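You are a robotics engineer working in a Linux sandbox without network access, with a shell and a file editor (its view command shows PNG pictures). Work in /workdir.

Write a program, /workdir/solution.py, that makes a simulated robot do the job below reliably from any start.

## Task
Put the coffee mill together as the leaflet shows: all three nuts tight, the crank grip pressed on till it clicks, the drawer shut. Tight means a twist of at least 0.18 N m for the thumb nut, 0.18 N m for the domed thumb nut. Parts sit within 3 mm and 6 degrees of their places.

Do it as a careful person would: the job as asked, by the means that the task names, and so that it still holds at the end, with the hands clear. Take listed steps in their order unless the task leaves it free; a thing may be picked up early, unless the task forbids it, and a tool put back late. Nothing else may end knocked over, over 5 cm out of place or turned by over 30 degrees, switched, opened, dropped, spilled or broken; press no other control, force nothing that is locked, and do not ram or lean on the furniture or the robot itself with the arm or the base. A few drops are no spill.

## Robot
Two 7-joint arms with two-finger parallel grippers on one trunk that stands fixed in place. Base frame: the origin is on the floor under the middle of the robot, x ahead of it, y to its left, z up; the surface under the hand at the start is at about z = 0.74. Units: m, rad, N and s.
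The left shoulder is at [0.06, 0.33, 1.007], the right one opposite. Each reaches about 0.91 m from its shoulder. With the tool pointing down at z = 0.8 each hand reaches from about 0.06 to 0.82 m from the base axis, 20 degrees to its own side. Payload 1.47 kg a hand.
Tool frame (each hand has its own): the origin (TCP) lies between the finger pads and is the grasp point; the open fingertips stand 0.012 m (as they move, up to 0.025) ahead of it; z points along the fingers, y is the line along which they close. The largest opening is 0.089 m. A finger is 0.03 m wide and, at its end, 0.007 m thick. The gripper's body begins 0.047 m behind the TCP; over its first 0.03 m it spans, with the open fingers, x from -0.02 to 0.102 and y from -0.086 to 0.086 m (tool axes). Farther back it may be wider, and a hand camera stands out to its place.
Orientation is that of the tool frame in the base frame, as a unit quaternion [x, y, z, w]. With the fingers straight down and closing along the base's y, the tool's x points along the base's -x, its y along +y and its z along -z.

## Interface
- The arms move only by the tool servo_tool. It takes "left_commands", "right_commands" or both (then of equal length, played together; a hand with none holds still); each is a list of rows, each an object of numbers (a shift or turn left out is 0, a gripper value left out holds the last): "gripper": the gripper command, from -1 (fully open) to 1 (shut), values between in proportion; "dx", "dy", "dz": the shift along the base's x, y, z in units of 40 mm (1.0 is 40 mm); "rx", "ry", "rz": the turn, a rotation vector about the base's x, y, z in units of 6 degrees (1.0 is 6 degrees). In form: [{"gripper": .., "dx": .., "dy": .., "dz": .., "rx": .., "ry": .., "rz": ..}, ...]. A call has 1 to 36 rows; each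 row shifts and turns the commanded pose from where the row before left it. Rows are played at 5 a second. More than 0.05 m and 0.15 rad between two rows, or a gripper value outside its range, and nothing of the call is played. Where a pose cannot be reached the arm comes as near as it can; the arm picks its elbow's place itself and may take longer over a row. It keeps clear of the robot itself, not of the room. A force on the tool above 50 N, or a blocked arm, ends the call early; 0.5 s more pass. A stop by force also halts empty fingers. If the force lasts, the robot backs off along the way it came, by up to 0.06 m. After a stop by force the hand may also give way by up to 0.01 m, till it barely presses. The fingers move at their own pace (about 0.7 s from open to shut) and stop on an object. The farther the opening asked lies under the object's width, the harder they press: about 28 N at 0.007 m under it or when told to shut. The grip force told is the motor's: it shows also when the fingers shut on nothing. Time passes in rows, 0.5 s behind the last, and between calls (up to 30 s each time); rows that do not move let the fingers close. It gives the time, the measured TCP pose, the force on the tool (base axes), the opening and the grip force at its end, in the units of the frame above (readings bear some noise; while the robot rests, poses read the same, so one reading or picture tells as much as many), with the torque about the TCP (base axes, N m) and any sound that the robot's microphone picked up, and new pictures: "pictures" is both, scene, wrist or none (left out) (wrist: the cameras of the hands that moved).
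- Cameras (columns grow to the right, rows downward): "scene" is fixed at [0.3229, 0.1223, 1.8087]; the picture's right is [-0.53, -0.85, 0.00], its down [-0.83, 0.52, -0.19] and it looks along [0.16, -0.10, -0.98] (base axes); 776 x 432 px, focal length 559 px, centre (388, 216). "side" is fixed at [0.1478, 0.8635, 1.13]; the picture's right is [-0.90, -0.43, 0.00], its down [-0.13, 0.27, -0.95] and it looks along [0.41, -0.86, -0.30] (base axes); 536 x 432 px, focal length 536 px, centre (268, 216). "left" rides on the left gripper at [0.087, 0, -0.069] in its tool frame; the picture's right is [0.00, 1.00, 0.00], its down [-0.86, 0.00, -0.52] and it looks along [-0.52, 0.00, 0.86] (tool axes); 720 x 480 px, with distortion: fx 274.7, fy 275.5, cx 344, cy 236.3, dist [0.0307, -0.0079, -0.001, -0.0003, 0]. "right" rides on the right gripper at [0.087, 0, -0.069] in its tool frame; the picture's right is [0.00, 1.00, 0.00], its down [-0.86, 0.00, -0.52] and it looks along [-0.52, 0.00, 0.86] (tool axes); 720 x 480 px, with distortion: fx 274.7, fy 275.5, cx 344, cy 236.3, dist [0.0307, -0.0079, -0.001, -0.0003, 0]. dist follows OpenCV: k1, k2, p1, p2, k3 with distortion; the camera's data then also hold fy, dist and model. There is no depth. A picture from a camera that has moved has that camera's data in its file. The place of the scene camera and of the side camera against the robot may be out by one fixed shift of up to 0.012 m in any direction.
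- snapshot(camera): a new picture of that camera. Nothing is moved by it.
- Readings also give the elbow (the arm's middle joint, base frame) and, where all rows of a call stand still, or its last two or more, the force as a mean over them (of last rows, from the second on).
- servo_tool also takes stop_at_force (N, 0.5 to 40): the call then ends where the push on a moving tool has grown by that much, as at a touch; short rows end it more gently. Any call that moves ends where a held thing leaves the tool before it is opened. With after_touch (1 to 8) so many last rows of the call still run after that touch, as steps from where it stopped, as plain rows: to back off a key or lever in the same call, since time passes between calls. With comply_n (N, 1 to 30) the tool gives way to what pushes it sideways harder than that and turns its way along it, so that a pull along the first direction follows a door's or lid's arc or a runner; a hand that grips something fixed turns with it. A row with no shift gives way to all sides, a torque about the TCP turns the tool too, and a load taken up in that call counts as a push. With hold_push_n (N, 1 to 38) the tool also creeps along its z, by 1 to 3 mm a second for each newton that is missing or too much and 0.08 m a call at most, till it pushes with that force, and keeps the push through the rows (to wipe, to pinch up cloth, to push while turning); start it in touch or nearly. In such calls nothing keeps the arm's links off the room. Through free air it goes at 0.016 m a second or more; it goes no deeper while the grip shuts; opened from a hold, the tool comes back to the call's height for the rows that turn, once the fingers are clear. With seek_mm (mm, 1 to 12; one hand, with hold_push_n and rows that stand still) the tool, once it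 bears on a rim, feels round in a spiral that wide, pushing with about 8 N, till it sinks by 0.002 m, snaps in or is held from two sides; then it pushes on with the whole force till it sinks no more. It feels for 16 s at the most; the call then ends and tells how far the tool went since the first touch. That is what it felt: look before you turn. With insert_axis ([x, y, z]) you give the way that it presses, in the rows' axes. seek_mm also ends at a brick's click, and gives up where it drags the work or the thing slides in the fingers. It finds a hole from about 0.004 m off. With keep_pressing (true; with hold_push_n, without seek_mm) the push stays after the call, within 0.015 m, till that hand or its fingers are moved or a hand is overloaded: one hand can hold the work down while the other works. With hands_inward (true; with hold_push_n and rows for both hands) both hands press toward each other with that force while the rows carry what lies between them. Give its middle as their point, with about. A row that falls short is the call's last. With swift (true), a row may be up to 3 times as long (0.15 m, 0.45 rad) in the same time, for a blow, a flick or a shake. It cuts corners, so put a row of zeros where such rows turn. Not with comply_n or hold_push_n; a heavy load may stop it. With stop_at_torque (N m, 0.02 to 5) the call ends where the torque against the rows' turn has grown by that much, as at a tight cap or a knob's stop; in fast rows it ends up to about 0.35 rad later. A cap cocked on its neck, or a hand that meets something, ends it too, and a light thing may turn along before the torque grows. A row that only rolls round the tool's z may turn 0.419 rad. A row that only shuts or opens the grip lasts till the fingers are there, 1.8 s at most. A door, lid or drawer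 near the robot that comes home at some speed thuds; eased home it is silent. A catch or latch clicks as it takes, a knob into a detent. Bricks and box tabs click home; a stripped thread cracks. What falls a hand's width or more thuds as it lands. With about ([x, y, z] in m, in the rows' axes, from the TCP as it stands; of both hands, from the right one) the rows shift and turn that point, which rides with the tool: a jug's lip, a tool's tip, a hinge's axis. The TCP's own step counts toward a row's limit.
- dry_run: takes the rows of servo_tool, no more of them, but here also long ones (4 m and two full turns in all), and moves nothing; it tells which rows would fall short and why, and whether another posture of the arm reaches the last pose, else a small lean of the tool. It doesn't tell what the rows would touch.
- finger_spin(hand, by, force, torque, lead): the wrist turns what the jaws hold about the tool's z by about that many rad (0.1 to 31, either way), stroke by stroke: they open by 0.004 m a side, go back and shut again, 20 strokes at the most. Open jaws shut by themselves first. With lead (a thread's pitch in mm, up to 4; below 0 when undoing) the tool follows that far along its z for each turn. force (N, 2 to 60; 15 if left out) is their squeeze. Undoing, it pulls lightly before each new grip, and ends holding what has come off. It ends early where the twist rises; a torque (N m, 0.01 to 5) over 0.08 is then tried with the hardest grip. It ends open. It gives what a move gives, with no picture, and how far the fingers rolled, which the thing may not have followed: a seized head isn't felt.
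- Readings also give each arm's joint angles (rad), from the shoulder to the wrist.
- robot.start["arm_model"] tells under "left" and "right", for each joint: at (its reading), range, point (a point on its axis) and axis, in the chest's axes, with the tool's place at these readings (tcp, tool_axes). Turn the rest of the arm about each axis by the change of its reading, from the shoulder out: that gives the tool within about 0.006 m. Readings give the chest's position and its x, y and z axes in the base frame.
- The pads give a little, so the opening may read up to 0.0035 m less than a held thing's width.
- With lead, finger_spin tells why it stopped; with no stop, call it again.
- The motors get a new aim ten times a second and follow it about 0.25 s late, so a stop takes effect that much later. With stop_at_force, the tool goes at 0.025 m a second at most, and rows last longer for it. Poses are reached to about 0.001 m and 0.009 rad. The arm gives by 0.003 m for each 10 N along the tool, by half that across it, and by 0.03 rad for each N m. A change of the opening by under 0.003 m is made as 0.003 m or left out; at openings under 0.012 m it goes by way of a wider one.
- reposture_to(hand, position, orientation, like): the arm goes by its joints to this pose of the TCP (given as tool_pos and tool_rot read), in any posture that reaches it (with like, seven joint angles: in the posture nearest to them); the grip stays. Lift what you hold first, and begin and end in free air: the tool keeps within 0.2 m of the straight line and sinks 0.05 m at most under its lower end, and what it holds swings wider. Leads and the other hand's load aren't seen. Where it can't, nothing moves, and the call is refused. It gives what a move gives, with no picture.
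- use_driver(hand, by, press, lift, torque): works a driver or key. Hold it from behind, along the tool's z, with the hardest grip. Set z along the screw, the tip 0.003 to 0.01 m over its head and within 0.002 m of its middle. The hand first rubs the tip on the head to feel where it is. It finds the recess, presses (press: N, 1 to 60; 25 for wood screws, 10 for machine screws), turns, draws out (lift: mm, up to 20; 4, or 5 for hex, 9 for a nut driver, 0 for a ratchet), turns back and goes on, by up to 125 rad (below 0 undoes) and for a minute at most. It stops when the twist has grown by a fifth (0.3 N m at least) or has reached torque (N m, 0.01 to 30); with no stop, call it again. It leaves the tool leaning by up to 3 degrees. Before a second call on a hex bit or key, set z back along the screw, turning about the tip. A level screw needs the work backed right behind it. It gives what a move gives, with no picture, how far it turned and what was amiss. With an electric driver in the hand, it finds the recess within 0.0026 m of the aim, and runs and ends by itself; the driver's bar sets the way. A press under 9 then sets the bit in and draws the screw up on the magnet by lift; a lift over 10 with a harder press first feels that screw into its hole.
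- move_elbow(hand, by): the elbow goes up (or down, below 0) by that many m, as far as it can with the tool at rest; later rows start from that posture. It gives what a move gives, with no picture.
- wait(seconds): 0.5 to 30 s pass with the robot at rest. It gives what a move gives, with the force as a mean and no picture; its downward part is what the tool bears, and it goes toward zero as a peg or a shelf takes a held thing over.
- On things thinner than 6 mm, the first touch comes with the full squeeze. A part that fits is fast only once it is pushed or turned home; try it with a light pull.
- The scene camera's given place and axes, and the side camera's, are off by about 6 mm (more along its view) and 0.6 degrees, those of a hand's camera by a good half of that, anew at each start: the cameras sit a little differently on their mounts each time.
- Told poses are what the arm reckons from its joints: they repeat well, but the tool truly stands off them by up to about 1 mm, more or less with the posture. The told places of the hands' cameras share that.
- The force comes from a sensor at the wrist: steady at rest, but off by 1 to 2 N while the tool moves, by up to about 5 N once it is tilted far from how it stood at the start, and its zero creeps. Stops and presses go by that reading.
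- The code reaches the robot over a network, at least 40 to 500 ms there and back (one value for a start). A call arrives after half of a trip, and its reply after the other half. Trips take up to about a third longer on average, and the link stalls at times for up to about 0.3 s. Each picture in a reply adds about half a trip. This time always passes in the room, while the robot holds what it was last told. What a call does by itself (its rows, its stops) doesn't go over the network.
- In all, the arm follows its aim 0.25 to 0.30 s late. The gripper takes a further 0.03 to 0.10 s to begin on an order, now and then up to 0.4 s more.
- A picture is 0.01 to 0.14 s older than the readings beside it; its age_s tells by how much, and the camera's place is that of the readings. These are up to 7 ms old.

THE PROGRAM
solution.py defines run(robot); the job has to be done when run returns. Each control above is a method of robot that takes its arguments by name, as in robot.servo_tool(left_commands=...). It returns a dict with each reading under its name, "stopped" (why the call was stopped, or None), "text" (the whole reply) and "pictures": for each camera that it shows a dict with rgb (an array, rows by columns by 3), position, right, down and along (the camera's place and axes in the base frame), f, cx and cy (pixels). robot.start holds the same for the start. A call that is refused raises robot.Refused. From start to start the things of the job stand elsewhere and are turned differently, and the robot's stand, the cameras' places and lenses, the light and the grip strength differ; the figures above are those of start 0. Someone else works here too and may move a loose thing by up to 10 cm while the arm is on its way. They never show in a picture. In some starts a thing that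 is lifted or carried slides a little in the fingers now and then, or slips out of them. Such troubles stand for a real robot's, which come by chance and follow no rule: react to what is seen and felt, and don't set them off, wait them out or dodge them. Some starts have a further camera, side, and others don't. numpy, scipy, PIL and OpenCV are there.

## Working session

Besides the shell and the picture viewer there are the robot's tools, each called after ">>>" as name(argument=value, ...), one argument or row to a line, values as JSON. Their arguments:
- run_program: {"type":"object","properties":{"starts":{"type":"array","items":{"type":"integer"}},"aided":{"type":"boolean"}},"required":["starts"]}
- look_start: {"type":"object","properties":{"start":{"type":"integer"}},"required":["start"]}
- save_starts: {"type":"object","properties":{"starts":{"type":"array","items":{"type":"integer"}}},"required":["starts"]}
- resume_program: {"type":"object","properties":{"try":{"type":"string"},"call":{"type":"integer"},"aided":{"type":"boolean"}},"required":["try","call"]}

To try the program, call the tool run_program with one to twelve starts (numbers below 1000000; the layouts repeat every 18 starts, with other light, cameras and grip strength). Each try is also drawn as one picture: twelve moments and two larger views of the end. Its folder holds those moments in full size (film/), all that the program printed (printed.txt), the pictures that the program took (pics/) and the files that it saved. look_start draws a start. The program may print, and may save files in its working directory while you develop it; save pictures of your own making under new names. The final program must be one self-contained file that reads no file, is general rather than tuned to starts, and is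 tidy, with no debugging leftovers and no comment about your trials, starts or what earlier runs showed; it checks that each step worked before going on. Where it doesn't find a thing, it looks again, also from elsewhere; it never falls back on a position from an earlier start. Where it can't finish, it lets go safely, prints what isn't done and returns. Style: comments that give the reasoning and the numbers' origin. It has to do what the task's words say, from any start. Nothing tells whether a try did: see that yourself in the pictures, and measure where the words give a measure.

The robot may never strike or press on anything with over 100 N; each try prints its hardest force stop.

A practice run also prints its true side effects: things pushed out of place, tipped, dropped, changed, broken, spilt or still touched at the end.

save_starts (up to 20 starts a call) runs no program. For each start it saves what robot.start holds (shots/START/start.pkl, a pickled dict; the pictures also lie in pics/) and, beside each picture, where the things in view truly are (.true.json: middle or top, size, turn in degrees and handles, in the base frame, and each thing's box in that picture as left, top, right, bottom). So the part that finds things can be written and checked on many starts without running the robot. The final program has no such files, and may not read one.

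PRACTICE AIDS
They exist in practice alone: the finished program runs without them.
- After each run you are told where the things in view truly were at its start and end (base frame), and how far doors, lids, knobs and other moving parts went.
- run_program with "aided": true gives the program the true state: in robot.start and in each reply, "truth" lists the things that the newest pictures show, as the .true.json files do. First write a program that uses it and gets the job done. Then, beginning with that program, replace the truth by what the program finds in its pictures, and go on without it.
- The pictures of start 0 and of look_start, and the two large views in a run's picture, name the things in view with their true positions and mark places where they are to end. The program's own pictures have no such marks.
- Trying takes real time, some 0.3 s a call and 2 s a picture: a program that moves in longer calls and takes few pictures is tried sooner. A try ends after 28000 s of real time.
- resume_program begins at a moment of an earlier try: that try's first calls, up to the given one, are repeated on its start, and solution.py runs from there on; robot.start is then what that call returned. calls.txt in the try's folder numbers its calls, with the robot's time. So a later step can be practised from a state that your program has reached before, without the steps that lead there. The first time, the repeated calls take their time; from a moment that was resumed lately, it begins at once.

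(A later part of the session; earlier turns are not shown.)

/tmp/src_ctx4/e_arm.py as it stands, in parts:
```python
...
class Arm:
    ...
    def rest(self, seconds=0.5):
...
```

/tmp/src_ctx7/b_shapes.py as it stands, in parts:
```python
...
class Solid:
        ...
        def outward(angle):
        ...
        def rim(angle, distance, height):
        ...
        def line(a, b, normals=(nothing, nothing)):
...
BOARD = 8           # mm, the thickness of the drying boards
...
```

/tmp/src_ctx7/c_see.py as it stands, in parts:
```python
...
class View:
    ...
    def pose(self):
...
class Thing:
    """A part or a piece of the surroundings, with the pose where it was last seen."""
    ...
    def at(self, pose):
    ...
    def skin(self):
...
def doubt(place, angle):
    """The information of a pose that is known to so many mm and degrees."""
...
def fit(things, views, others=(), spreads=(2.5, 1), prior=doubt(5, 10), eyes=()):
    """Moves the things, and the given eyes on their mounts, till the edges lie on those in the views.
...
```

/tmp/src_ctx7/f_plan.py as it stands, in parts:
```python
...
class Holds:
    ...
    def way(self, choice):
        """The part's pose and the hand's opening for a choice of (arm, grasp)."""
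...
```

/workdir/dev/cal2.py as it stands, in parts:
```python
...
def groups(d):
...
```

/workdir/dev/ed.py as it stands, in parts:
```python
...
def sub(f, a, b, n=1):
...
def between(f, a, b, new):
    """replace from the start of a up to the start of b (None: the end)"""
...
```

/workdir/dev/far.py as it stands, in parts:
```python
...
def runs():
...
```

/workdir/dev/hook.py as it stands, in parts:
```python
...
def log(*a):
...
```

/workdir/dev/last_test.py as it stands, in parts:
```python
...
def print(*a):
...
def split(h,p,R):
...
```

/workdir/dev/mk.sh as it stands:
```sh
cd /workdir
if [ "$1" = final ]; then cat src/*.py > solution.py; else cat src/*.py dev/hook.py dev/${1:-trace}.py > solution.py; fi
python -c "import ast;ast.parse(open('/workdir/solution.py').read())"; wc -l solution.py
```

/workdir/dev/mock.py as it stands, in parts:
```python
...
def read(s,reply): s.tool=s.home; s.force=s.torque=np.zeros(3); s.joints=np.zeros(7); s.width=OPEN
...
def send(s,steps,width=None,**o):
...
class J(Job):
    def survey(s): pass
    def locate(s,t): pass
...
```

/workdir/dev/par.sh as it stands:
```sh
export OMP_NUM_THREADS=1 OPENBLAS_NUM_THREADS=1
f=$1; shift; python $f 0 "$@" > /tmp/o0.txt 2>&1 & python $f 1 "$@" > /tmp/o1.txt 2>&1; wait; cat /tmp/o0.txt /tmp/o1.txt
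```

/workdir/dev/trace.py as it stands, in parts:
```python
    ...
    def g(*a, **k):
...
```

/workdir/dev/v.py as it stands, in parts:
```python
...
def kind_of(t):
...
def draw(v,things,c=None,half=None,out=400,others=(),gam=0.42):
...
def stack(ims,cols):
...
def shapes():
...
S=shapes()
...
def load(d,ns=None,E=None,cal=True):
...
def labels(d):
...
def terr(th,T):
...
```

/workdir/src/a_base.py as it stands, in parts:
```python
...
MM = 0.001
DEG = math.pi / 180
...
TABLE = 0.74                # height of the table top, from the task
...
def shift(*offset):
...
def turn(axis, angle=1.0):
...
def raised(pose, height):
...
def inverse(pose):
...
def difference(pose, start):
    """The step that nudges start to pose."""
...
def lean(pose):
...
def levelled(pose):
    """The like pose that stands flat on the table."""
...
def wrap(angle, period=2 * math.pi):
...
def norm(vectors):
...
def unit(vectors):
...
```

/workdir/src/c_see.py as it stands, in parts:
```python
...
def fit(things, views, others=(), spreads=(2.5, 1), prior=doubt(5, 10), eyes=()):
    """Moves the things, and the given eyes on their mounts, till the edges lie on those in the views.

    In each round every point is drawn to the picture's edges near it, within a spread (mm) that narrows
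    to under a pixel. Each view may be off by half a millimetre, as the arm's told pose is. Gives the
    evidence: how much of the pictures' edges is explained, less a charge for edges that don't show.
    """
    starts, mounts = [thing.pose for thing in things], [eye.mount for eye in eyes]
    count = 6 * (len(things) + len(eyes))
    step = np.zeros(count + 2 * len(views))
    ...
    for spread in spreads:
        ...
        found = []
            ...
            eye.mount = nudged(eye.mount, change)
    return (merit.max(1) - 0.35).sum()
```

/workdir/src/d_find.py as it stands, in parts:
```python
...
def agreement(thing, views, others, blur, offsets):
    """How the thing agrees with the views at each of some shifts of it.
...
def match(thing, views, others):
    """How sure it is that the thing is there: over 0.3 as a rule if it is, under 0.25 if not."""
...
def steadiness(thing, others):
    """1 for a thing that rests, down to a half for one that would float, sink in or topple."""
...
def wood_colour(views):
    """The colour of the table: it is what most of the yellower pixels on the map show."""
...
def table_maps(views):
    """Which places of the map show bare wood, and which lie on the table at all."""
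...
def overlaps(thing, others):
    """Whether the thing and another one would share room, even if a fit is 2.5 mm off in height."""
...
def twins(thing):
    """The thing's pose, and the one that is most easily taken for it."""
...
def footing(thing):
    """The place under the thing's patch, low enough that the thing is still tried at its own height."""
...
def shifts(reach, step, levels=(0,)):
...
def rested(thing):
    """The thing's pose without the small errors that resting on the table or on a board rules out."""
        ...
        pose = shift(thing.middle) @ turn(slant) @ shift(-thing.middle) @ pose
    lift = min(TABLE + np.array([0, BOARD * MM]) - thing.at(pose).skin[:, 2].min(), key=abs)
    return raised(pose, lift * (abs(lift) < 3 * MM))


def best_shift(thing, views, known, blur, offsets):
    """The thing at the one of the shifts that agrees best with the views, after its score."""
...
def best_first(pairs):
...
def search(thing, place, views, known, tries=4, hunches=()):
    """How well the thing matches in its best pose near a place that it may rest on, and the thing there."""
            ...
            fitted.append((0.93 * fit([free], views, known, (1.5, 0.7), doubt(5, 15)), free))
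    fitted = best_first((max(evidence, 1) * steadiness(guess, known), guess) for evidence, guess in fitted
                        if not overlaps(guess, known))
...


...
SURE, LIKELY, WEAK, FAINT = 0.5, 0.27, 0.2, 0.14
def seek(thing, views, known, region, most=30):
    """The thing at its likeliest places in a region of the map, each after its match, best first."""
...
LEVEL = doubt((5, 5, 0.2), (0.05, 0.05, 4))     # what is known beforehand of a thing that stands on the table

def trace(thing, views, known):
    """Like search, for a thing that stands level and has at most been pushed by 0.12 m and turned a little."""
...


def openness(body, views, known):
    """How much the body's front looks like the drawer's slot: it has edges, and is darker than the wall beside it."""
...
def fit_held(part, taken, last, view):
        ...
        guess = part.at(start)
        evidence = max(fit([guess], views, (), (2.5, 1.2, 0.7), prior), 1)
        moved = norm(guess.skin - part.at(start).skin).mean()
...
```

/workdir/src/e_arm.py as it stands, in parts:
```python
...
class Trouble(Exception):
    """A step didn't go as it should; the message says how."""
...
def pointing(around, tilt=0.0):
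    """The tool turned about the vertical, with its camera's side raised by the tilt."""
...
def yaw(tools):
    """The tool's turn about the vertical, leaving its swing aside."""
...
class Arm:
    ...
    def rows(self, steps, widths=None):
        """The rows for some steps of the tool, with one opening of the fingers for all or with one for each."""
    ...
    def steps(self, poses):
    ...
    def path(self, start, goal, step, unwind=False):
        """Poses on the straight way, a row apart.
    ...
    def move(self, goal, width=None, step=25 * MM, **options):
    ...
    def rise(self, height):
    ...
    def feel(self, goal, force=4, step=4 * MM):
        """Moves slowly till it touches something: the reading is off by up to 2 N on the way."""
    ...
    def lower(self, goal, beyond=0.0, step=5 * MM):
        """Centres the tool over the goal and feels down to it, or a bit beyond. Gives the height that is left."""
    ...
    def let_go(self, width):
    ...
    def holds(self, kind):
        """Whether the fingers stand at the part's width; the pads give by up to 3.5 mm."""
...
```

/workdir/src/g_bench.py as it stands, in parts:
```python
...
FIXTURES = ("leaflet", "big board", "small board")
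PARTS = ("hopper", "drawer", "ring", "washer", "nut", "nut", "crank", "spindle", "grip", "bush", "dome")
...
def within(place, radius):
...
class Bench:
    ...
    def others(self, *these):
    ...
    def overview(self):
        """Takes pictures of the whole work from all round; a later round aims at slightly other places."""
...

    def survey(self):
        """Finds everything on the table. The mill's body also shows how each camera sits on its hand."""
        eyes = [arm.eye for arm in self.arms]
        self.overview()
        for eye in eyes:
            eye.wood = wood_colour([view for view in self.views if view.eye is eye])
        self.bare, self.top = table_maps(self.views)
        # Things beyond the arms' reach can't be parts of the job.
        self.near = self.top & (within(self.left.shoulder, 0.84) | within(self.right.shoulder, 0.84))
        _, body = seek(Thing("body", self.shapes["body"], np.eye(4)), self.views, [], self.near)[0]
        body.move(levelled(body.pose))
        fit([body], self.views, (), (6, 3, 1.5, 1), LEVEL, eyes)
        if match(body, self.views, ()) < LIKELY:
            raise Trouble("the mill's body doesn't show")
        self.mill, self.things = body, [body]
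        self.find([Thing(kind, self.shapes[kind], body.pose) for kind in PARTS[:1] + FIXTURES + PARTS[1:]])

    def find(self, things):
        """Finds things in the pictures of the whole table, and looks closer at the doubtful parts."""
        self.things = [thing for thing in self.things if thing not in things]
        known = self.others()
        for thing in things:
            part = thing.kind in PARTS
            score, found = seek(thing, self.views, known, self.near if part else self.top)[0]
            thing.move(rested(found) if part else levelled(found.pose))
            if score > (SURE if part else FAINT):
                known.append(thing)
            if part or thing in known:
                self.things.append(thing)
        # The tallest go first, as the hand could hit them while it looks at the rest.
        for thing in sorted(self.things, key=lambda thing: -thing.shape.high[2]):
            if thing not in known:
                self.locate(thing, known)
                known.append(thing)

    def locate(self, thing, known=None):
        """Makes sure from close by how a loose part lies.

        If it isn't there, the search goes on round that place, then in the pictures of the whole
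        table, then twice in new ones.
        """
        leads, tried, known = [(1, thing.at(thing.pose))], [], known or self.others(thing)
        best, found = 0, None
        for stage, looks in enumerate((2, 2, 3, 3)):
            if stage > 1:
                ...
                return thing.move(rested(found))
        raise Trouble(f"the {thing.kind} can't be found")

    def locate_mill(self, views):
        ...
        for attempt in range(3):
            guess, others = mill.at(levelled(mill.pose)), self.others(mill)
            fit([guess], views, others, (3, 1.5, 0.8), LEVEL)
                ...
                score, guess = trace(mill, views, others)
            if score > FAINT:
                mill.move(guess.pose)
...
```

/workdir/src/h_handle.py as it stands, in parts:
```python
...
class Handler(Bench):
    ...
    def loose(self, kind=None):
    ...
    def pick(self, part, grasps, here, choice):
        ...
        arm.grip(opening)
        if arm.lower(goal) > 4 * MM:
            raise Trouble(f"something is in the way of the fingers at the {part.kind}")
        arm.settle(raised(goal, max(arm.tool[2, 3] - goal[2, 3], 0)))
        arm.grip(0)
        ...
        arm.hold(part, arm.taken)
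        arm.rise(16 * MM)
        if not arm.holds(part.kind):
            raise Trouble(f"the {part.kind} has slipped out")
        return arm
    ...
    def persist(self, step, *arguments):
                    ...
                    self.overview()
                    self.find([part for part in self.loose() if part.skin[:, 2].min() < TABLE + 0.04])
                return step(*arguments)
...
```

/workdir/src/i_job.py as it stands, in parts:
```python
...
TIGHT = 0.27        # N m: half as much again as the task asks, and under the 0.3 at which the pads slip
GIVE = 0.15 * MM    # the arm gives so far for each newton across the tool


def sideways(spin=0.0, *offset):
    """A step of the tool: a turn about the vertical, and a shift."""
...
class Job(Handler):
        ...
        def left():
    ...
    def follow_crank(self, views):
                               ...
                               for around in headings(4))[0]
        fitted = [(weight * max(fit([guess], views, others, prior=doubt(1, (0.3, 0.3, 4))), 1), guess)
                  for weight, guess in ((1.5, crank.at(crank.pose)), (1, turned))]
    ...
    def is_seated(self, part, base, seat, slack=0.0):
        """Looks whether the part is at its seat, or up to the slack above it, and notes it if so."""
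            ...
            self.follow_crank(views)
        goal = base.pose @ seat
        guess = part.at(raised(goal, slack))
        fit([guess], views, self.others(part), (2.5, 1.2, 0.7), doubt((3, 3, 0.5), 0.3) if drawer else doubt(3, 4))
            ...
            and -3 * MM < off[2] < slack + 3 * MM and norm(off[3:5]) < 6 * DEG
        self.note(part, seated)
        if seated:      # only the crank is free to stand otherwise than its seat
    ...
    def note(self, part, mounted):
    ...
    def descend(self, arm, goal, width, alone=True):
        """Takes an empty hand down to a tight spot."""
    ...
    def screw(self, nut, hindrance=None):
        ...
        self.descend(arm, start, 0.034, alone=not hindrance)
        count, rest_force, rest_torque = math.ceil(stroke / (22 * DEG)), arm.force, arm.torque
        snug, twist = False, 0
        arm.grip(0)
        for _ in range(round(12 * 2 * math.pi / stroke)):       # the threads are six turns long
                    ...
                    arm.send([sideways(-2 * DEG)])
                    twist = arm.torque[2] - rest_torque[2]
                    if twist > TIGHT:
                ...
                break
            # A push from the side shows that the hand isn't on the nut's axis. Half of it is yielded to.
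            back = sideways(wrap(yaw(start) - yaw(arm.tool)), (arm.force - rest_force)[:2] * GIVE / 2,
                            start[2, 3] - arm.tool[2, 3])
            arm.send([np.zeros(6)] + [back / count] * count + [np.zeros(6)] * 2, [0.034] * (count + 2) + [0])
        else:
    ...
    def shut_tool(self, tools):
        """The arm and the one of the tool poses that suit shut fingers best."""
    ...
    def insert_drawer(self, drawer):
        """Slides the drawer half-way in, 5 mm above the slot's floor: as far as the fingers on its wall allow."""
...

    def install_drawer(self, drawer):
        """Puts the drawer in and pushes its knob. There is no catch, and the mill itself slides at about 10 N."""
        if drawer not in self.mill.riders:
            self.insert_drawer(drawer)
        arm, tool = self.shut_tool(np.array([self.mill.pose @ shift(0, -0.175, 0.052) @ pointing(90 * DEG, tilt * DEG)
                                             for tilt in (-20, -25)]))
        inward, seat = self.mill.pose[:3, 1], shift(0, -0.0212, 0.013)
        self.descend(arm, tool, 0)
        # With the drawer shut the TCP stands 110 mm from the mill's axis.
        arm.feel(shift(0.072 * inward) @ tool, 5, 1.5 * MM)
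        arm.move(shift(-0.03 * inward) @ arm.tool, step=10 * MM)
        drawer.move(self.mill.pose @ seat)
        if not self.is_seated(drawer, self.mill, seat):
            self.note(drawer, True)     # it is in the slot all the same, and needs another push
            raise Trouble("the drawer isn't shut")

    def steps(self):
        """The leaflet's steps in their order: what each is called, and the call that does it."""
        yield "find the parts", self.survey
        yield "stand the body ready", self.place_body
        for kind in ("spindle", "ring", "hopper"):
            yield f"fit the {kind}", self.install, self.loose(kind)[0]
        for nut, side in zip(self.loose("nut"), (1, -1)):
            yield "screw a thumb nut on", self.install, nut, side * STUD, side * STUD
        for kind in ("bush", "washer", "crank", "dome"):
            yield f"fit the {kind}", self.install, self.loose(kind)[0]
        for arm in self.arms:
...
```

```bash
cd /workdir; cat > /tmp/a.py <<'E'
exec(open('/workdir/dev/v.py').read())
d='/workdir/runs/033_start70'; L=labels(d)
ns=[i for i,l in enumerate(L) if l==('locate','grip')]
C={n:pickle.load(open(f'{d}/v{n:03d}.pkl','rb'))['call'] for n in ns}; print({n:c for n,c in C.items() if c<800 or c>980})
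ims=[]
for lo,hi in ((781,791),(988,998)):
    V=load(d,[n for n in ns if lo<C[n]<hi]); th=[Thing(k,S[k],p) for k,p in V[0].d['things']]; g=[t for t in th if t.kind=='grip'][0]; oth=[t for t in th if t is not g]
    print(g.middle,lean(g.pose)/DEG,terr(g,V[0].d['truth']),match(g,V,oth),[round(match(g,[v],oth),2) for v in V])
    e=fit([g],V,oth,(2.6,1.3,0.7),doubt((3,3,1),(0.3,0.3,15))); print(e,match(g,V,oth),steadiness(g,oth),overlaps(g,oth),agreement(g,V,oth,0,np.zeros((1,3))))
    s,f=search(g,footing(g),V,oth,80,twins(g)); print(s,terr(f,V[0].d['truth'])[1],fit([f],V,oth,(0.7,),doubt(1,1)),steadiness(f,oth))
    ims+=[draw(v,[g],out=240,half=45) for v in V]
cv2.imwrite('/workdir/view/a.png',stack(ims,6))
E
python /tmp/a.py
```

```text
{15: 54, 16: 57, 17: 60, 18: 63, 19: 66, 20: 69, 114: 784, 115: 787, 116: 790, 117: 793, 118: 796, 119: 799, 171: 982, 172: 985, 173: 991, 174: 994, 175: 997}
[ 0.77863205 -0.19555297  0.7550865 ] 86.46280525326964 ({'name': 'crank grip', 'centre': [0.778, -0.195, 0.755], 'size': [0.03, 0.03, 0.034], 'yaw': -93.0, 'tilt': 87, 'foot_top_z': [0.735, 0.774]}, (np.float64(0.8442422006743798), -0.5371947467303642)) 0.2163863423075388 [np.float64(0.14), np.float64(0.28), np.float64(0.16)]
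-4.208979759786855 0.23025008788787907 0.979930850917418 False (array([105.38603949]), 397, array([0.92199629]))
0.12453645597504713 (np.float64(2.278626678472884), 6.564046861852518) -61.84932819449706 0.9986945172149573
[ 0.76978275 -0.19422046  0.75691564] 179.97894984473098 ({'name': 'crank grip', 'centre': [0.778, -0.195, 0.755], 'size': [0.03, 0.03, 0.034], 'yaw': -93.0, 'tilt': 87, 'foot_top_z': [0.735, 0.774]}, (np.float64(8.473522572971069), 92.97894984473098)) 0.15063592021822894 [np.float64(0.18), np.float64(0.12), np.float64(0.11)]
-71.16294302868914 0.16611230842878777 0.9946299816713998 False (array([74.66543141]), 387, array([0.91659915]))
0.23762601537901046 (np.float64(1.3463959640262095), -0.18321897364755557) 3.80816244079085 0.9688974105659006
```

View /workdir/view/a.png

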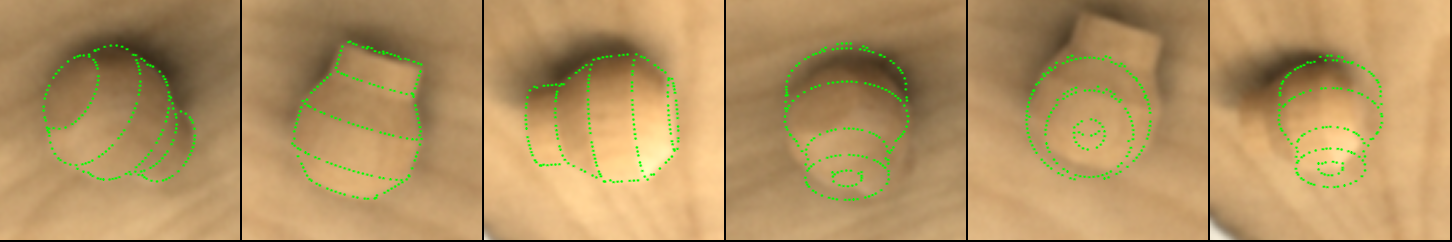

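```bash
cd /workdir; cp -r src /tmp/src_ctx9; cat dev/ed.py; cat > dev/close2.py <<'E'
# close views of the runs: search from a slightly wrong place, errors against the truth
exec(open('dev/far.py').read())
import itertools
kinds=sys.argv[2].split(','); most=int(sys.argv[3])
R=[d for d in runs() if os.path.exists(d+'/state01.pkl')]
seen=set(); R=[d for d in R[::-1] if not (d.split('start')[1] in seen or seen.add(d.split('start')[1]))]
for kind in kinds:
    out=[]
    for d in R[:most][int(sys.argv[1])::2]:
        L=labels(d)
        for lab,g in itertools.groupby(enumerate(L),key=lambda x:x[1]):
            ns=[i for i,_ in g]
            if lab!=('locate',kind) or len(ns)<3: continue
            V=load(d,ns[:3]); T=[t for t in V[-1].d['truth'] if kind_of(t)==kind]
            th=[Thing(k,S[k],p) for k,p in V[0].d['things']]; me=[t for t in th if t.kind==kind]
            if not T or not me: continue
            g=min(me,key=lambda t:norm(t.middle-T[0]['centre']))
            if terr(g,T)[1][0]>10: continue
            oth=[t for t in th if t is not g]
            s,f=search(g,footing(g),V,oth,20,twins(g)); e=terr(f,T)[1]
            out.append(f"{s:.2f}"+(f"!{d[-2:]}({e[0]:.0f},{e[1]:.0f})" if e[0]>3 or abs(e[1])>5 else ''))
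            break
    print(kind,' '.join(out),flush=True)
E
time sh dev/par.sh dev/close2.py grip,dome,hopper,spindle 16
```

```text
def _f(f): return '/workdir/' + (f if '/' in f else f'src/{f}.py')
def sub(f, a, b, n=1):
    f=_f(f); s=open(f).read(); assert s.count(a)>=1, (f,a); assert n==0 or s.count(a)==n, (f,a,s.count(a)); open(f,'w').write(s.replace(a,b))
def between(f, a, b, new):
    """replace from the start of a up to the start of b (None: the end)"""
    f=_f(f); s=open(f).read(); i=s.index(a); j=s.index(b,i+1) if b else len(s); open(f,'w').write(s[:i]+new+s[j:])
grip 0.26 0.44 0.40 0.26
dome 0.44 0.38 0.50 0.37!58(6,0) 0.38 0.41 0.42 0.39
hopper 0.47 0.52 0.51 0.33!58(5,0) 0.48 0.44 0.47 0.45
spindle 0.44 0.31!66(3,-3) 0.38 0.33!58(5,0) 0.43 0.44 0.42 0.40
grip 0.53 0.46 0.42 0.44
dome 0.46 0.44 0.36 0.43 0.32 0.41 0.50 0.41
hopper 0.47 0.51 0.46 0.53 0.49 0.46
spindle 0.38 0.39 0.47 0.48 0.41 0.26 0.31 0.32
real	1m19.462s
user	2m28.947s
sys	0m0.869s
```

```bash
cd /workdir; python - <<'E'
exec(open('dev/ed.py').read())
between('b_shapes','''        for distance, height in self.outline:
            count = 4''','''        for low, high in zip(self.outline, self.outline[1:]):''','''        def normal(angle, slope):
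            return slope[1] * outward(angle) - slope[0] * Z

        slopes = unit(np.diff(self.outline, axis=0))
        for k, (distance, height) in enumerate(self.outline):
            # A bend of under 42 degrees is rounded off on the real part, so it counts as a flank too.
            rounded = 0 < k < len(slopes) and slopes[k - 1] @ slopes[k] > math.cos(42 * DEG)
            count = 4 * max(2, round(distance * math.pi / 2 / spacing))
            for start in np.arange(count) * 2 * math.pi / count:
                a, middle, b = start + np.array([1e-6, 0.5, 1 - 1e-6]) * 2 * math.pi / count
                line(rim(a - 1e-5, distance, height), rim(a, distance, height))
                normals = [normal(middle, slope) for slope in slopes[k - 1:k + 1]] if rounded else [nothing] * 2
                if distance > 0:
                    rows.append([rim(middle, distance, height), outward(middle + 90 * DEG), *normals])
''')
between('b_shapes','''        for low, high in zip(self.outline, self.outline[1:]):''','''        rows = np.array(rows) @''','''        for low, high in zip(self.outline, self.outline[1:]):
            if max(low[0], high[0]) <= 0:
                for angle in angles[6::12]:
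                    line(rim(angle, *low), rim(angle, *high))
            elif high[1] - low[1] > 0.3 * MM:
                for angle in angles:
                    normals = [normal(angle + side * 3.75 * DEG, high - low) for side in (-1, 1)]
                    line(rim(angle, *low), rim(angle, *high), normals)
''')
E
time sh dev/par.sh dev/close2.py grip,dome,hopper,spindle 16
```

```text
grip 0.32 0.42 0.43 0.37
dome 0.41 0.30!66(1,180) 0.47 0.38!58(6,0) 0.29!52(1,180) 0.30!49(0,180) 0.43 0.38
hopper 0.52 0.58 0.57 0.38!58(5,0) 0.53 0.50 0.52 0.50
spindle 0.45 0.35 0.41 0.35!58(5,0) 0.46 0.46 0.43 0.40
grip 0.55 0.46 0.43 0.46
dome 0.34!69(1,180) 0.30!65(1,180) 0.28!61(1,162) 0.40 0.31 0.30!48(1,180) 0.49 0.37
hopper 0.52 0.56 0.51 0.58 0.55 0.51
spindle 0.39 0.41 0.48 0.48 0.41 0.27 0.35 0.36
real	1m23.306s
user	2m33.228s
sys	0m2.434s
```

```bash
cd /workdir; python - <<'E'
exec(open('dev/ed.py').read())
sub('b_shapes','under 42 degrees','under 36 degrees'); sub('b_shapes','42 * DEG','36 * DEG')
# ranking stays monotonic when the evidence is low
sub('c_see','''    to under a pixel. Each view may be off by half a millimetre, as the arm's told pose is. Gives the
    evidence: how much of the pictures' edges is explained, less a charge for edges that don't show.
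''','''    to under a pixel. Each view may be off by half a millimetre, as the arm's told pose is. Gives the
    evidence: how much of the pictures' edges is explained, less a charge for edges that don't show,
    bent so that it stays above 0.
''')
sub('c_see','    return (merit.max(1) - 0.35).sum()','    return 10 * np.logaddexp(0, (merit.max(1) - 0.35).sum() / 10)')
sub('d_find','(max(evidence, 1) * steadiness','(evidence * steadiness')
sub('d_find','evidence = max(fit([guess], views, (), (2.5, 1.2, 0.7), prior), 1)','evidence = fit([guess], views, (), (2.5, 1.2, 0.7), prior)')
sub('i_job','(weight * max(fit([guess], views, others, prior=doubt(1, (0.3, 0.3, 4))), 1), guess)','(weight * fit([guess], views, others, prior=doubt(1, (0.3, 0.3, 4))), guess)')
E
time sh dev/par.sh dev/close2.py grip,dome 16; ls dev/*.py | tr '\n' ' '
```

```text
grip 0.29 0.46 0.45 0.31
dome 0.44 0.38 0.50 0.37!58(6,0) 0.38 0.41 0.42 0.39
grip 0.55 0.48 0.44 0.48
dome 0.46 0.44 0.36 0.43 0.32 0.41 0.50 0.41
dev/ba.py dev/ba2.py dev/ba3.py dev/cal2.py dev/cam.py dev/close2.py dev/collect.py dev/data.py dev/dims.py dev/e1.py dev/e2.py dev/ed.py dev/far.py dev/far2.py dev/fing.py dev/fing2.py dev/held.py dev/held2.py dev/hook.py dev/last_test.py dev/lay.py dev/lib0.py dev/lib1.py dev/m0.py dev/m1.py dev/mock.py dev/mont.py dev/probe.py dev/rect.py dev/sheet.py dev/t1.py dev/t2.py dev/trace.py dev/truth.py dev/tune.py dev/v.py 
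real	0m23.797s
user	0m45.051s
sys	0m1.169s
```

```bash
cd /workdir; python - <<'E'
exec(open('dev/ed.py').read())
sub('c_see','return 10 * np.logaddexp(0, (merit.max(1) - 0.35).sum() / 10)','return 3 * np.logaddexp(0, (merit.max(1) - 0.35).sum() / 3)')
E
for d in runs/02[6-9]_* runs/03[1-3]_*; do python - $d <<'E'
import sys,re
d=sys.argv[1]
try: L=open(d+'/log.txt').read().split('\n')
except: sys.exit()
for i,l in enumerate(L):
    if 'TROUBLE' in l and ('left the tool' in l or 'slipped' in l):
        p=[x for x in L[:i] if ' plan ' in x][-1]; k=[x for x in L[:i] if 'picked' in x or ' plan ' in x][-1]
        kind=p.split('plan ')[1].split()[0]
        c=[x for x in L[i:] if 'close '+kind in x][:3]
        n=lambda x:tuple(map(int,re.match(r'\[(\d+) (\d+)s',x).groups()))
        print(d[5:],kind,'after',n(l)[0]-n(k)[0],'calls',n(l)[1]-n(k)[1],'s',re.search(r'row \d+|slipped',l).group(),'thud' if 'thud' in L[i-1] else '','|',' '.join(re.sub(r'.*close \w+ (\S+) .*lean (\S+).*',r'\1:\2',x) for x in c))
E
done
```

```text
028_start10 body after 1 calls 0 s row 1  | 
028_start10 nut after 1 calls 1 s row 5  | 0.02:130 0.40:180 0.41:180
029_start23 body after 2 calls 4 s row 16  | 
029_start27 dome after 2 calls 6 s row 25  | 0.12:90/0 0.40:0/0
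029_start28 spindle after 1 calls 2 s row 4  | 0.42:0/0
029_start28 spindle after 82 calls 174 s row 3 thud | 
031_start43 spindle after 1 calls 2 s row 4  | 0.37:0/0
031_start47 dome after 1 calls 3 s row 8 thud | 0.44:48/49
031_start49 washer after 1 calls 2 s row 7 thud | 0.55:0/0
031_start52 nut after 2 calls 5 s row 6 thud | 0.02:130/0 0.60:1/0 0.47:90/90
033_start61 washer after 3 calls 4 s row 5 thud | 0.02:0/0 0.65:0/0
033_start65 nut after 6 calls 7 s row 19  | 
033_start66 drawer after 2 calls 2 s row 5  | 0.49:0/0 0.47:6/6
033_start66 drawer after 2 calls 2 s row 5 thud | 0.47:6/6
```

```bash
cd /workdir; python - <<'E'
exec(open('dev/ed.py').read())
# pick
sub('h_handle','''        if arm.lower(goal) > 4 * MM:
            raise Trouble(f"something is in the way of the fingers at the {part.kind}")
''','''        # The last 20 mm go along the pads, which needn't be plumb.
        if arm.lower(shift(20 * MM * (Z - goal[2, 1] * goal[:3, 1])) @ goal) < 3 * MM:
            arm.feel(goal)
        if arm.tool[2, 3] > goal[2, 3] + 4 * MM:
            raise Trouble(f"something is in the way of the fingers at the {part.kind}")
''')
sub('h_handle','''        arm.rise(16 * MM)
        if not arm.holds(part.kind):
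''','''        # The body weighs 8 N and no other part over 3 N: a harder pull would lift what the part hangs on.
        start = arm.tool
        if arm.feel(raised(start, 16 * MM), 15 if part is self.mill else 6):
            arm.move(start, step=2 * MM)
            arm.let_go(opening)
            raise Trouble(f"the {part.kind} is caught")
        if not arm.holds(part.kind):
''')
# screw
sub('i_job','''GIVE = 0.15 * MM    # the arm gives so far for each newton across the tool
''','')
sub('i_job','''        count, rest_force, rest_torque = math.ceil(stroke / (22 * DEG)), arm.force, arm.torque
        snug, twist = False, 0
''','''        count, rest, snug, twist = math.ceil(stroke / (22 * DEG)), arm.torque[2], False, 0
''')
sub('i_job','twist = arm.torque[2] - rest_torque[2]','twist = arm.torque[2] - rest')
between('i_job','''            # A push from the side shows''','''            arm.send([np.zeros(6)] + [back''','''            # Each stroke starts at the same place, so the mill slides onto the hand's axis and stays there.
            back = sideways(wrap(yaw(start) - yaw(arm.tool)), start[:3, 3] - arm.tool[:3, 3])
''')
# is_seated
between('i_job','''        goal = base.pose @ seat
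        guess = part.at(raised(goal, slack))''','''        self.note(part, seated)''','''        goal, others = base.pose @ seat, self.others(part)
        guesses = [part.at(raised(goal, height)) for height in {0, slack / 2, slack}]
        prior = doubt((3, 3, 0.5), 0.3) if drawer else doubt(3, 4)
        _, guess = best_first((fit([guess], views, others, (2.5, 1.2, 0.7), prior), guess) for guess in guesses)[0]
        off = difference(guess.pose, goal)
        # It can't truly be below its seat, so on that side the fit may be further off.
        seated = match(guess, views, others) > FAINT and norm(off[:2]) < 3 * MM \\
            and -5 * MM < off[2] < slack + 3 * MM and norm(off[3:5]) < 6 * DEG
''')
# locate_mill
between('g_bench','''            guess, others = mill.at(levelled(mill.pose))''','''            if score > FAINT:''','''            level, others = mill.at(levelled(mill.pose)), self.others(mill)
            score, guess = trace(level, views, others, 1)
            if score < LIKELY:
                score, guess = best_first([(score, guess), trace(level, views, others, 3)])[0]
''')
between('d_find','def trace(','def openness(','''def trace(thing, views, known, scale):
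    """Like search, for a thing that stands level and has been pushed: by 12 mm at scale 1, by 0.11 m at scale 3."""
    angles = 1.7 * scale * np.arange(-3 * scale, 3 * scale + 1)
    guesses = [best_shift(thing.at(thing.pose @ turn(Z, angle * DEG)), views, known, 1.4 * scale,
                          shifts(12 * scale ** 2, 2 * scale)) for angle in angles]
    guesses = [thing.at(thing.pose)] + [guess for _, guess in best_first(guesses)[:scale + 1]]
    _, best = best_first((fit([guess], views, known, (2.5 * scale, 1.5, 0.8), LEVEL), guess) for guess in guesses)[0]
    return match(best, views, known), best


''')
# survey
between('g_bench','''    def survey(self):''','''    def locate(self, thing''','''    def survey(self):
        """Finds everything on the table. The large things also show how each camera sits on its hand."""
        eyes = [arm.eye for arm in self.arms]
        self.overview()
        for eye in eyes:
            eye.wood = wood_colour([view for view in self.views if view.eye is eye])
        self.bare, self.top = table_maps(self.views)
        # Things beyond the arms' reach can't be parts of the job.
        self.near = self.top & (within(self.left.shoulder, 0.84) | within(self.right.shoulder, 0.84))
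        _, body = seek(Thing("body", self.shapes["body"], np.eye(4)), self.views, [], self.near)[0]
        body.move(levelled(body.pose))
        fit([body], self.views, (), (6, 3, 1.5, 1), LEVEL, eyes)
        if match(body, self.views, ()) < LIKELY:
            raise Trouble("the mill's body doesn't show")
        self.mill, self.things = body, [body]
        large, small = ([Thing(kind, self.shapes[kind], body.pose) for kind in kinds]
                        for kinds in (PARTS[:1] + FIXTURES, PARTS[1:]))
        doubtful = self.spot(large, [])
        boards = [thing for thing in self.things if "board" in thing.kind]
        fit([body, *boards], self.views, self.things, (6, 3, 1.5, 1), LEVEL, eyes)
        self.confirm(self.spot(small, doubtful))

    def spot(self, things, doubtful):
        """Finds things in the pictures of the whole table. Gives the parts that are in doubt after that."""
        self.things = [thing for thing in self.things if thing not in things]
        for thing in things:
            part = thing.kind in PARTS
            score, found = seek(thing, self.views, self.others(*doubtful), self.near if part else self.top)[0]
            thing.move(rested(found) if part else levelled(found.pose))
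            if part or score > FAINT:
                self.things.append(thing)
            if part and score < SURE:
                doubtful = doubtful + [thing]
        return doubtful

    def confirm(self, parts):
        """Looks closer at some parts: the tallest first, as the hand could hit them while it looks at the rest."""
        parts = sorted(parts, key=lambda part: -part.shape.high[2])
        for k, part in enumerate(parts):
            self.locate(part, parts[k:])

''')
sub('g_bench','def locate(self, thing, known=None):','def locate(self, thing, doubtful=()):')
sub('g_bench','''        leads, tried, known = [(1, thing.at(thing.pose))], [], known or self.others(thing)
        best, found = 0, None
''','''        last, known = thing.pose, self.others(thing, *doubtful)
        leads, tried, best, found = [(1, thing.at(last))], [], 0, None
''')
sub('g_bench','''        raise Trouble(f"the {thing.kind} can't be found")''','''        thing.move(last)
        raise Trouble(f"the {thing.kind} can't be found")''')
sub('h_handle','self.find([part for part in self.loose() if part.skin[:, 2].min() < TABLE + 0.04])','self.confirm(self.spot([part for part in self.loose() if part.skin[:, 2].min() < TABLE + 0.04], []))')
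sub('d_find','''    lift = min(TABLE + np.array([0, BOARD * MM]) - thing.at(pose).skin[:, 2].min(), key=abs)
    return raised(pose, lift * (abs(lift) < 3 * MM))''','''    lift = min(TABLE + np.array([0, BOARD * MM]) - thing.at(pose).skin[:, 2].min(), key=abs)
    return raised(pose, lift * (lift > -3 * MM))''')
# drawer
between('i_job','''    def install_drawer(self, drawer):''','''    def steps(self):''','''    def install_drawer(self, drawer):
        """Puts the drawer in and pushes its knob. There is no catch, and the mill itself slides at about 10 N."""
        seat = shift(0, -0.0212, 0.013)
        if drawer in self.mill.riders and self.setbacks % 2 == 0:   # pushing hasn't helped; is it still in the slot?
            self.note(drawer, False)
            self.locate(drawer)
            off = (inverse(self.mill.pose @ seat) @ drawer.pose)[:2, 3]
            self.note(drawer, abs(off[0]) < 10 * MM and abs(off[1]) < 0.1)
        if drawer not in self.mill.riders:
            self.insert_drawer(drawer)
        # Half-way in, the drawer may hang with its knob 14 mm low. So the fingers' leading corner starts
        # 23 mm above the table, and rises on its way. With the drawer shut the TCP is 110 mm from the axis.
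        arm, tool = self.shut_tool(np.array([self.mill.pose @ shift(0, -0.18, 0.041) @ pointing(90 * DEG, tilt * DEG)
                                             for tilt in (-20, -25)]))
        inward = self.mill.pose[:3, 1]
        self.descend(arm, tool, 0)
        arm.feel(shift(0.078 * inward + 12 * MM * Z) @ tool, 5, 1.5 * MM)
        arm.move(shift(-0.03 * inward) @ arm.tool, step=10 * MM)
        pushed = drawer.pose
        drawer.move(self.mill.pose @ seat)
        if not self.is_seated(drawer, self.mill, seat):
            drawer.move(pushed)
            self.note(drawer, True)
            raise Trouble("the drawer isn't shut")

''')
E
grep -n "find(" src/*.py; sed -n 1,60p dev/mock.py
```

```text
exec(open('/workdir/dev/v.py').read())
np.set_printoptions(precision=3,suppress=True,linewidth=200)
P=pickle.load(open('/workdir/dev/poses.pkl','rb'))
make_shapes=lambda: S
class R:
    Refused=Exception; start={}
def read(s,reply): s.tool=s.home; s.force=s.torque=np.zeros(3); s.joints=np.zeros(7); s.width=OPEN
Arm.read=read
def send(s,steps,width=None,**o):
    for st in steps: s.tool=nudged(s.tool,st)
    if s.part: s.hold(s.part,s.grasp)
    s.width=0.006
    return False
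Arm.unwind=lambda s:setattr(s,"tool",s.home); Job.follow_crank=lambda *a:None; Arm.send=send; Arm.reaches=lambda s,p:True; Arm.holds=lambda s,k:True; Arm.look=lambda s:None
fit=lambda *a,**k:1; match=lambda *a:1; fit_held=lambda p,t,g,v:(1,g)
OUT=[]
def desc(arm,t): return f"{arm.name[0]} t{np.degrees(norm(swing(t))):.0f} s{Posture(arm.shoulder,t).spin/DEG:.0f}"
class J(Job):
    def survey(s): pass
    def locate(s,t): pass
    def locate_mill(s,v): return v
    def orient_mill(s): pass
    def choose(s,part,g,here,there):
        c=super().choose(part,g,here,there); arm=s.arms[c[0]]
        OUT.append(f"{part.kind}[{desc(arm,here.way(c)[0]@g.frames[c[1]])}>{desc(arm,there.way(c)[0]@g.frames[c[1]])[2:]} {here.costs[c]:.0f}+{there.costs[c]:.0f}+{g.costs[c[1]]:.0f}]"); return c
    def put(s,arm,pose,o): OUT.append(f"put{pose[:2,3].round(2)}"); super().put(arm,pose,o)
    def screw(s,nut,h=None):
        st,k=s.swing_round(nut,h); OUT.append(f"stroke{k/DEG:.0f}"+(' fork '+desc(s.right,s.right.tool) if h else ''))
    def press_grip(s,g): pass
for st in [k for k in sorted(P) if len(sys.argv)<3 or str(k) in sys.argv[2:]][int(sys.argv[1])::2]:
    j=J(R); j.things=[Thing(k,S[k],p) for k,p in P[st]]; j.mill=[t for t in j.things if t.kind=='body'][0]
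    j.near=j.top=(MAP[...,0]>0.31)&(np.abs(MAP[...,1])<0.62); j.bare=j.top&(j.relief().heights(MAP,3)<TABLE+MM)&~within(np.array([0.63,-0.46]),0.09)
    OUT.clear(); t0=time.time()
    for name,f,*a in j.steps():
        try: f(*a)
        except Trouble as e: OUT.append(f'!!! {name}: {e}'); break
    print(st,round(time.time()-t0),'s',' '.join(OUT),flush=True)
```

```bash
cd /workdir; python - <<'E'
exec(open('dev/ed.py').read())
sub('i_job','''            self.note(drawer, False)
            self.locate(drawer)''','''            self.locate(drawer)''')
sub('d_find','''    lift = min(TABLE + np.array([0, BOARD * MM]) - thing.at(pose).skin[:, 2].min(), key=abs)
    return raised(pose, lift * (lift > -3 * MM))''','''    depth = TABLE - thing.at(pose).skin[:, 2].min()
    lift = min(depth, depth + BOARD * MM, key=abs)
    return raised(pose, lift * (abs(lift) < 3 * MM or depth > 0))''')
E
sed -i 's/def locate(s,t): pass/def locate(s,t,d=()): pass/' dev/mock.py
cat > /tmp/a.py <<'E'
exec(open('/workdir/dev/v.py').read())
# the mill, pushed, is traced again in recorded views
rng=np.random.default_rng(int(sys.argv[1]))
for d in sorted(glob.glob('/workdir/runs/033_*'))[int(sys.argv[1])::2]:
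    L=labels(d); out=[]
    for kind in ('ring','nut','crank'):
        ns=[i for i,l in enumerate(L) if l==('seated',kind)][:2]
        if len(ns)<2: continue
        V=load(d,ns); n=V[0].d['call']
        st=[f for f in sorted(glob.glob(d+'/state*.pkl'))][{'ring':2,'nut':4,'crank':8}[kind]]
        D=pickle.load(open(st,'rb')); th=[Thing(k,S[k],p) for k,p in D['things']]; mill=[t for t in th if t.kind=='body'][0]; mill.riders=[Thing(k,S[k],p) for k,p in D['riders']]
        oth=[t for t in th if t is not mill and t.kind!=kind]
        for off,ang,sc in ((0,0,1),(9,4,1),(60,12,3)):
            a=rng.uniform(0,7); m=mill.at(shift(off*MM*np.cos(a),off*MM*np.sin(a),0)@mill.pose@turn(Z,ang*DEG))
            t0=time.time(); s,g=trace(m,V,oth,sc); e=terr(g,V[0].d['truth'])[1]
            out.append(f'{s:.2f}/{e[0]:.0f}/{e[1]:.0f}/{time.time()-t0:.0f}s')
    print(d[-2:],*out,flush=True)
E
sh dev/par.sh /tmp/a.py; sh dev/par.sh dev/mock.py 0 4 6 16 | cut -c1-900
```

```text
58 0.41/1/0/1s 0.41/1/0/1s 0.40/1/0/1s 0.35/1/0/1s 0.35/1/0/1s 0.35/1/0/2s
62 0.45/1/0/1s 0.45/1/0/1s 0.45/1/0/2s 0.38/1/0/1s 0.38/1/0/1s 0.38/1/0/2s 0.35/1/1/2s 0.35/1/1/2s 0.35/1/1/3s
66 0.35/3/-0/1s 0.35/3/-0/1s 0.35/3/-0/1s 0.29/2/-1/1s 0.29/2/-1/1s 0.29/2/-1/2s 0.35/2/-0/2s 0.35/2/-0/2s 0.35/2/-0/3s
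70 0.43/1/0/1s 0.43/1/0/1s 0.43/1/0/1s 0.40/1/0/1s 0.40/1/0/1s 0.40/1/0/3s 0.35/1/-1/2s 0.35/1/-1/2s 0.35/1/-1/3s
61 0.42/0/0/1s 0.42/0/0/1s 0.42/0/0/2s 0.36/1/-0/1s 0.35/1/-0/1s 0.36/1/-0/3s 0.42/1/-0/2s 0.42/1/-0/2s 0.42/1/-0/3s
65 0.37/1/-0/1s 0.37/1/-0/1s 0.37/1/-0/1s 0.31/1/-0/1s 0.31/1/-0/1s 0.31/1/-0/2s
69 0.43/1/-0/1s 0.43/1/-0/1s 0.43/1/-0/2s 0.35/1/-0/1s 0.35/1/-0/1s 0.35/1/-0/3s 0.40/1/-0/2s 0.40/1/-0/2s 0.40/1/-0/3s
0 30 s body[l t0 s-73>t0 s33 0+0+1] put[0.48 0.11] spindle[l t0 s4>t0 s-1 0+0+0] ring[l t14 s-127>t30 s29 1+3+2] hopper[r t1 s84>t0 s-45 0+1+0] nut[l t4 s34>t0 s-82 1+1+1] stroke75 nut[l t3 s23>t0 s51 1+1+1] stroke75 bush[l t1 s-75>t0 s-1 1+1+1] washer[l t3 s57>t0 s-1 4+1+3] crank[r t9 s-96>t0 s-45 1+1+0] dome[l t3 s-27>t0 s-1 1+1+0] stroke125 fork r t75 s-51 grip[r t1 s76>t0 s-6 0+1+0] drawer[l t1 s60>t0 s107 1+2+0] !!! put the drawer in: the slot's floor isn't under the drawer
6 33 s body[l t0 s118>t0 s-44 1+1+1] put[ 0.41 -0.15] spindle[l t41 s94>t60 s4 4+3+3] ring[l t35 s7>t45 s4 1+3+2] hopper[r t0 s76>t0 s-33 0+1+0] nut[l t2 s15>t0 s-64 1+1+1] stroke75 nut[l t1 s-58>t0 s72 1+1+0] stroke75 bush[l t48 s-20>t45 s-114 7+6+4] washer[r t2 s-69>t0 s-3 1+1+3] crank[r t10 s-59>t15 s-3 1+1+2] dome[r t6 s5>t0 s-3 1+1+1] stroke120 fork r t75 s-56 grip[r t17 s-3>t15 s4 1+1+0] drawer[l t1 s122>t0 s136 2+3+0] !!! put the drawer in: the slot's floor isn't under the drawer
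4 31 s body[l t0 s75>t0 s35 1+1+1] put[0.41 0.01] spindle[l t0 s6>t0 s-6 0+0+0] ring[l t30 s-120>t30 s39 2+3+2] hopper[r t0 s77>t0 s-48 1+1+0] nut[l t3 s-2>t0 s-72 1+1+1] stroke75 nut[l t1 s-6>t0 s60 1+1+1] stroke75 bush[l t4 s-49>t0 s-6 1+1+1] washer[r t29 s-22>t45 s-3 5+2+2] crank[r t4 s-39>t0 s-48 1+1+0] dome[r t1 s39>t0 s-3 1+1+1] stroke125 fork r t75 s-41 grip[r t1 s-6>t0 s4 1+1+0] drawer[l t1 s95>t0 s122 1+2+0] !!! put the drawer in: the slot's floor isn't under the drawer
16 32 s body[l t0 s-44>t0 s43 1+0+1] put[ 0.41 -0.01] spindle[r t0 s-3>t0 s-3 0+0+0] ring[r t19 s132>t30 s12 1+3+2] hopper[r t1 s90>t0 s-48 0+1+0] nut[l t45 s114>t45 s-85 3+3+2] stroke75 nut[l t3 s25>t0 s61 1+1+0] stroke75 bush[l t3 s-8>t0 s-6 2+1+1] washer[r t4 s62>t0 s-3 3+1+3] crank[r t2 s-114>t0 s-48 1+1+0] dome[r t1 s-44>t0 s-3 1+1+0] stroke120 fork r t75 s-71 grip[r t43 s-12>t45 s61 3+2+2] drawer[l t2 s-66>t0 s117 1+2+0] !!! put the drawer in: the slot's floor isn't under the drawer
```

```bash
cd /workdir; sh dev/mk.sh; cat dev/trace.py | head -5
```

```text
2200 solution.py
RESUME = None
def _wrap(cls, name, after=None, before=None):
    f = getattr(cls, name)
    def g(*a, **k):
        if before: before(*a, **k)
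```

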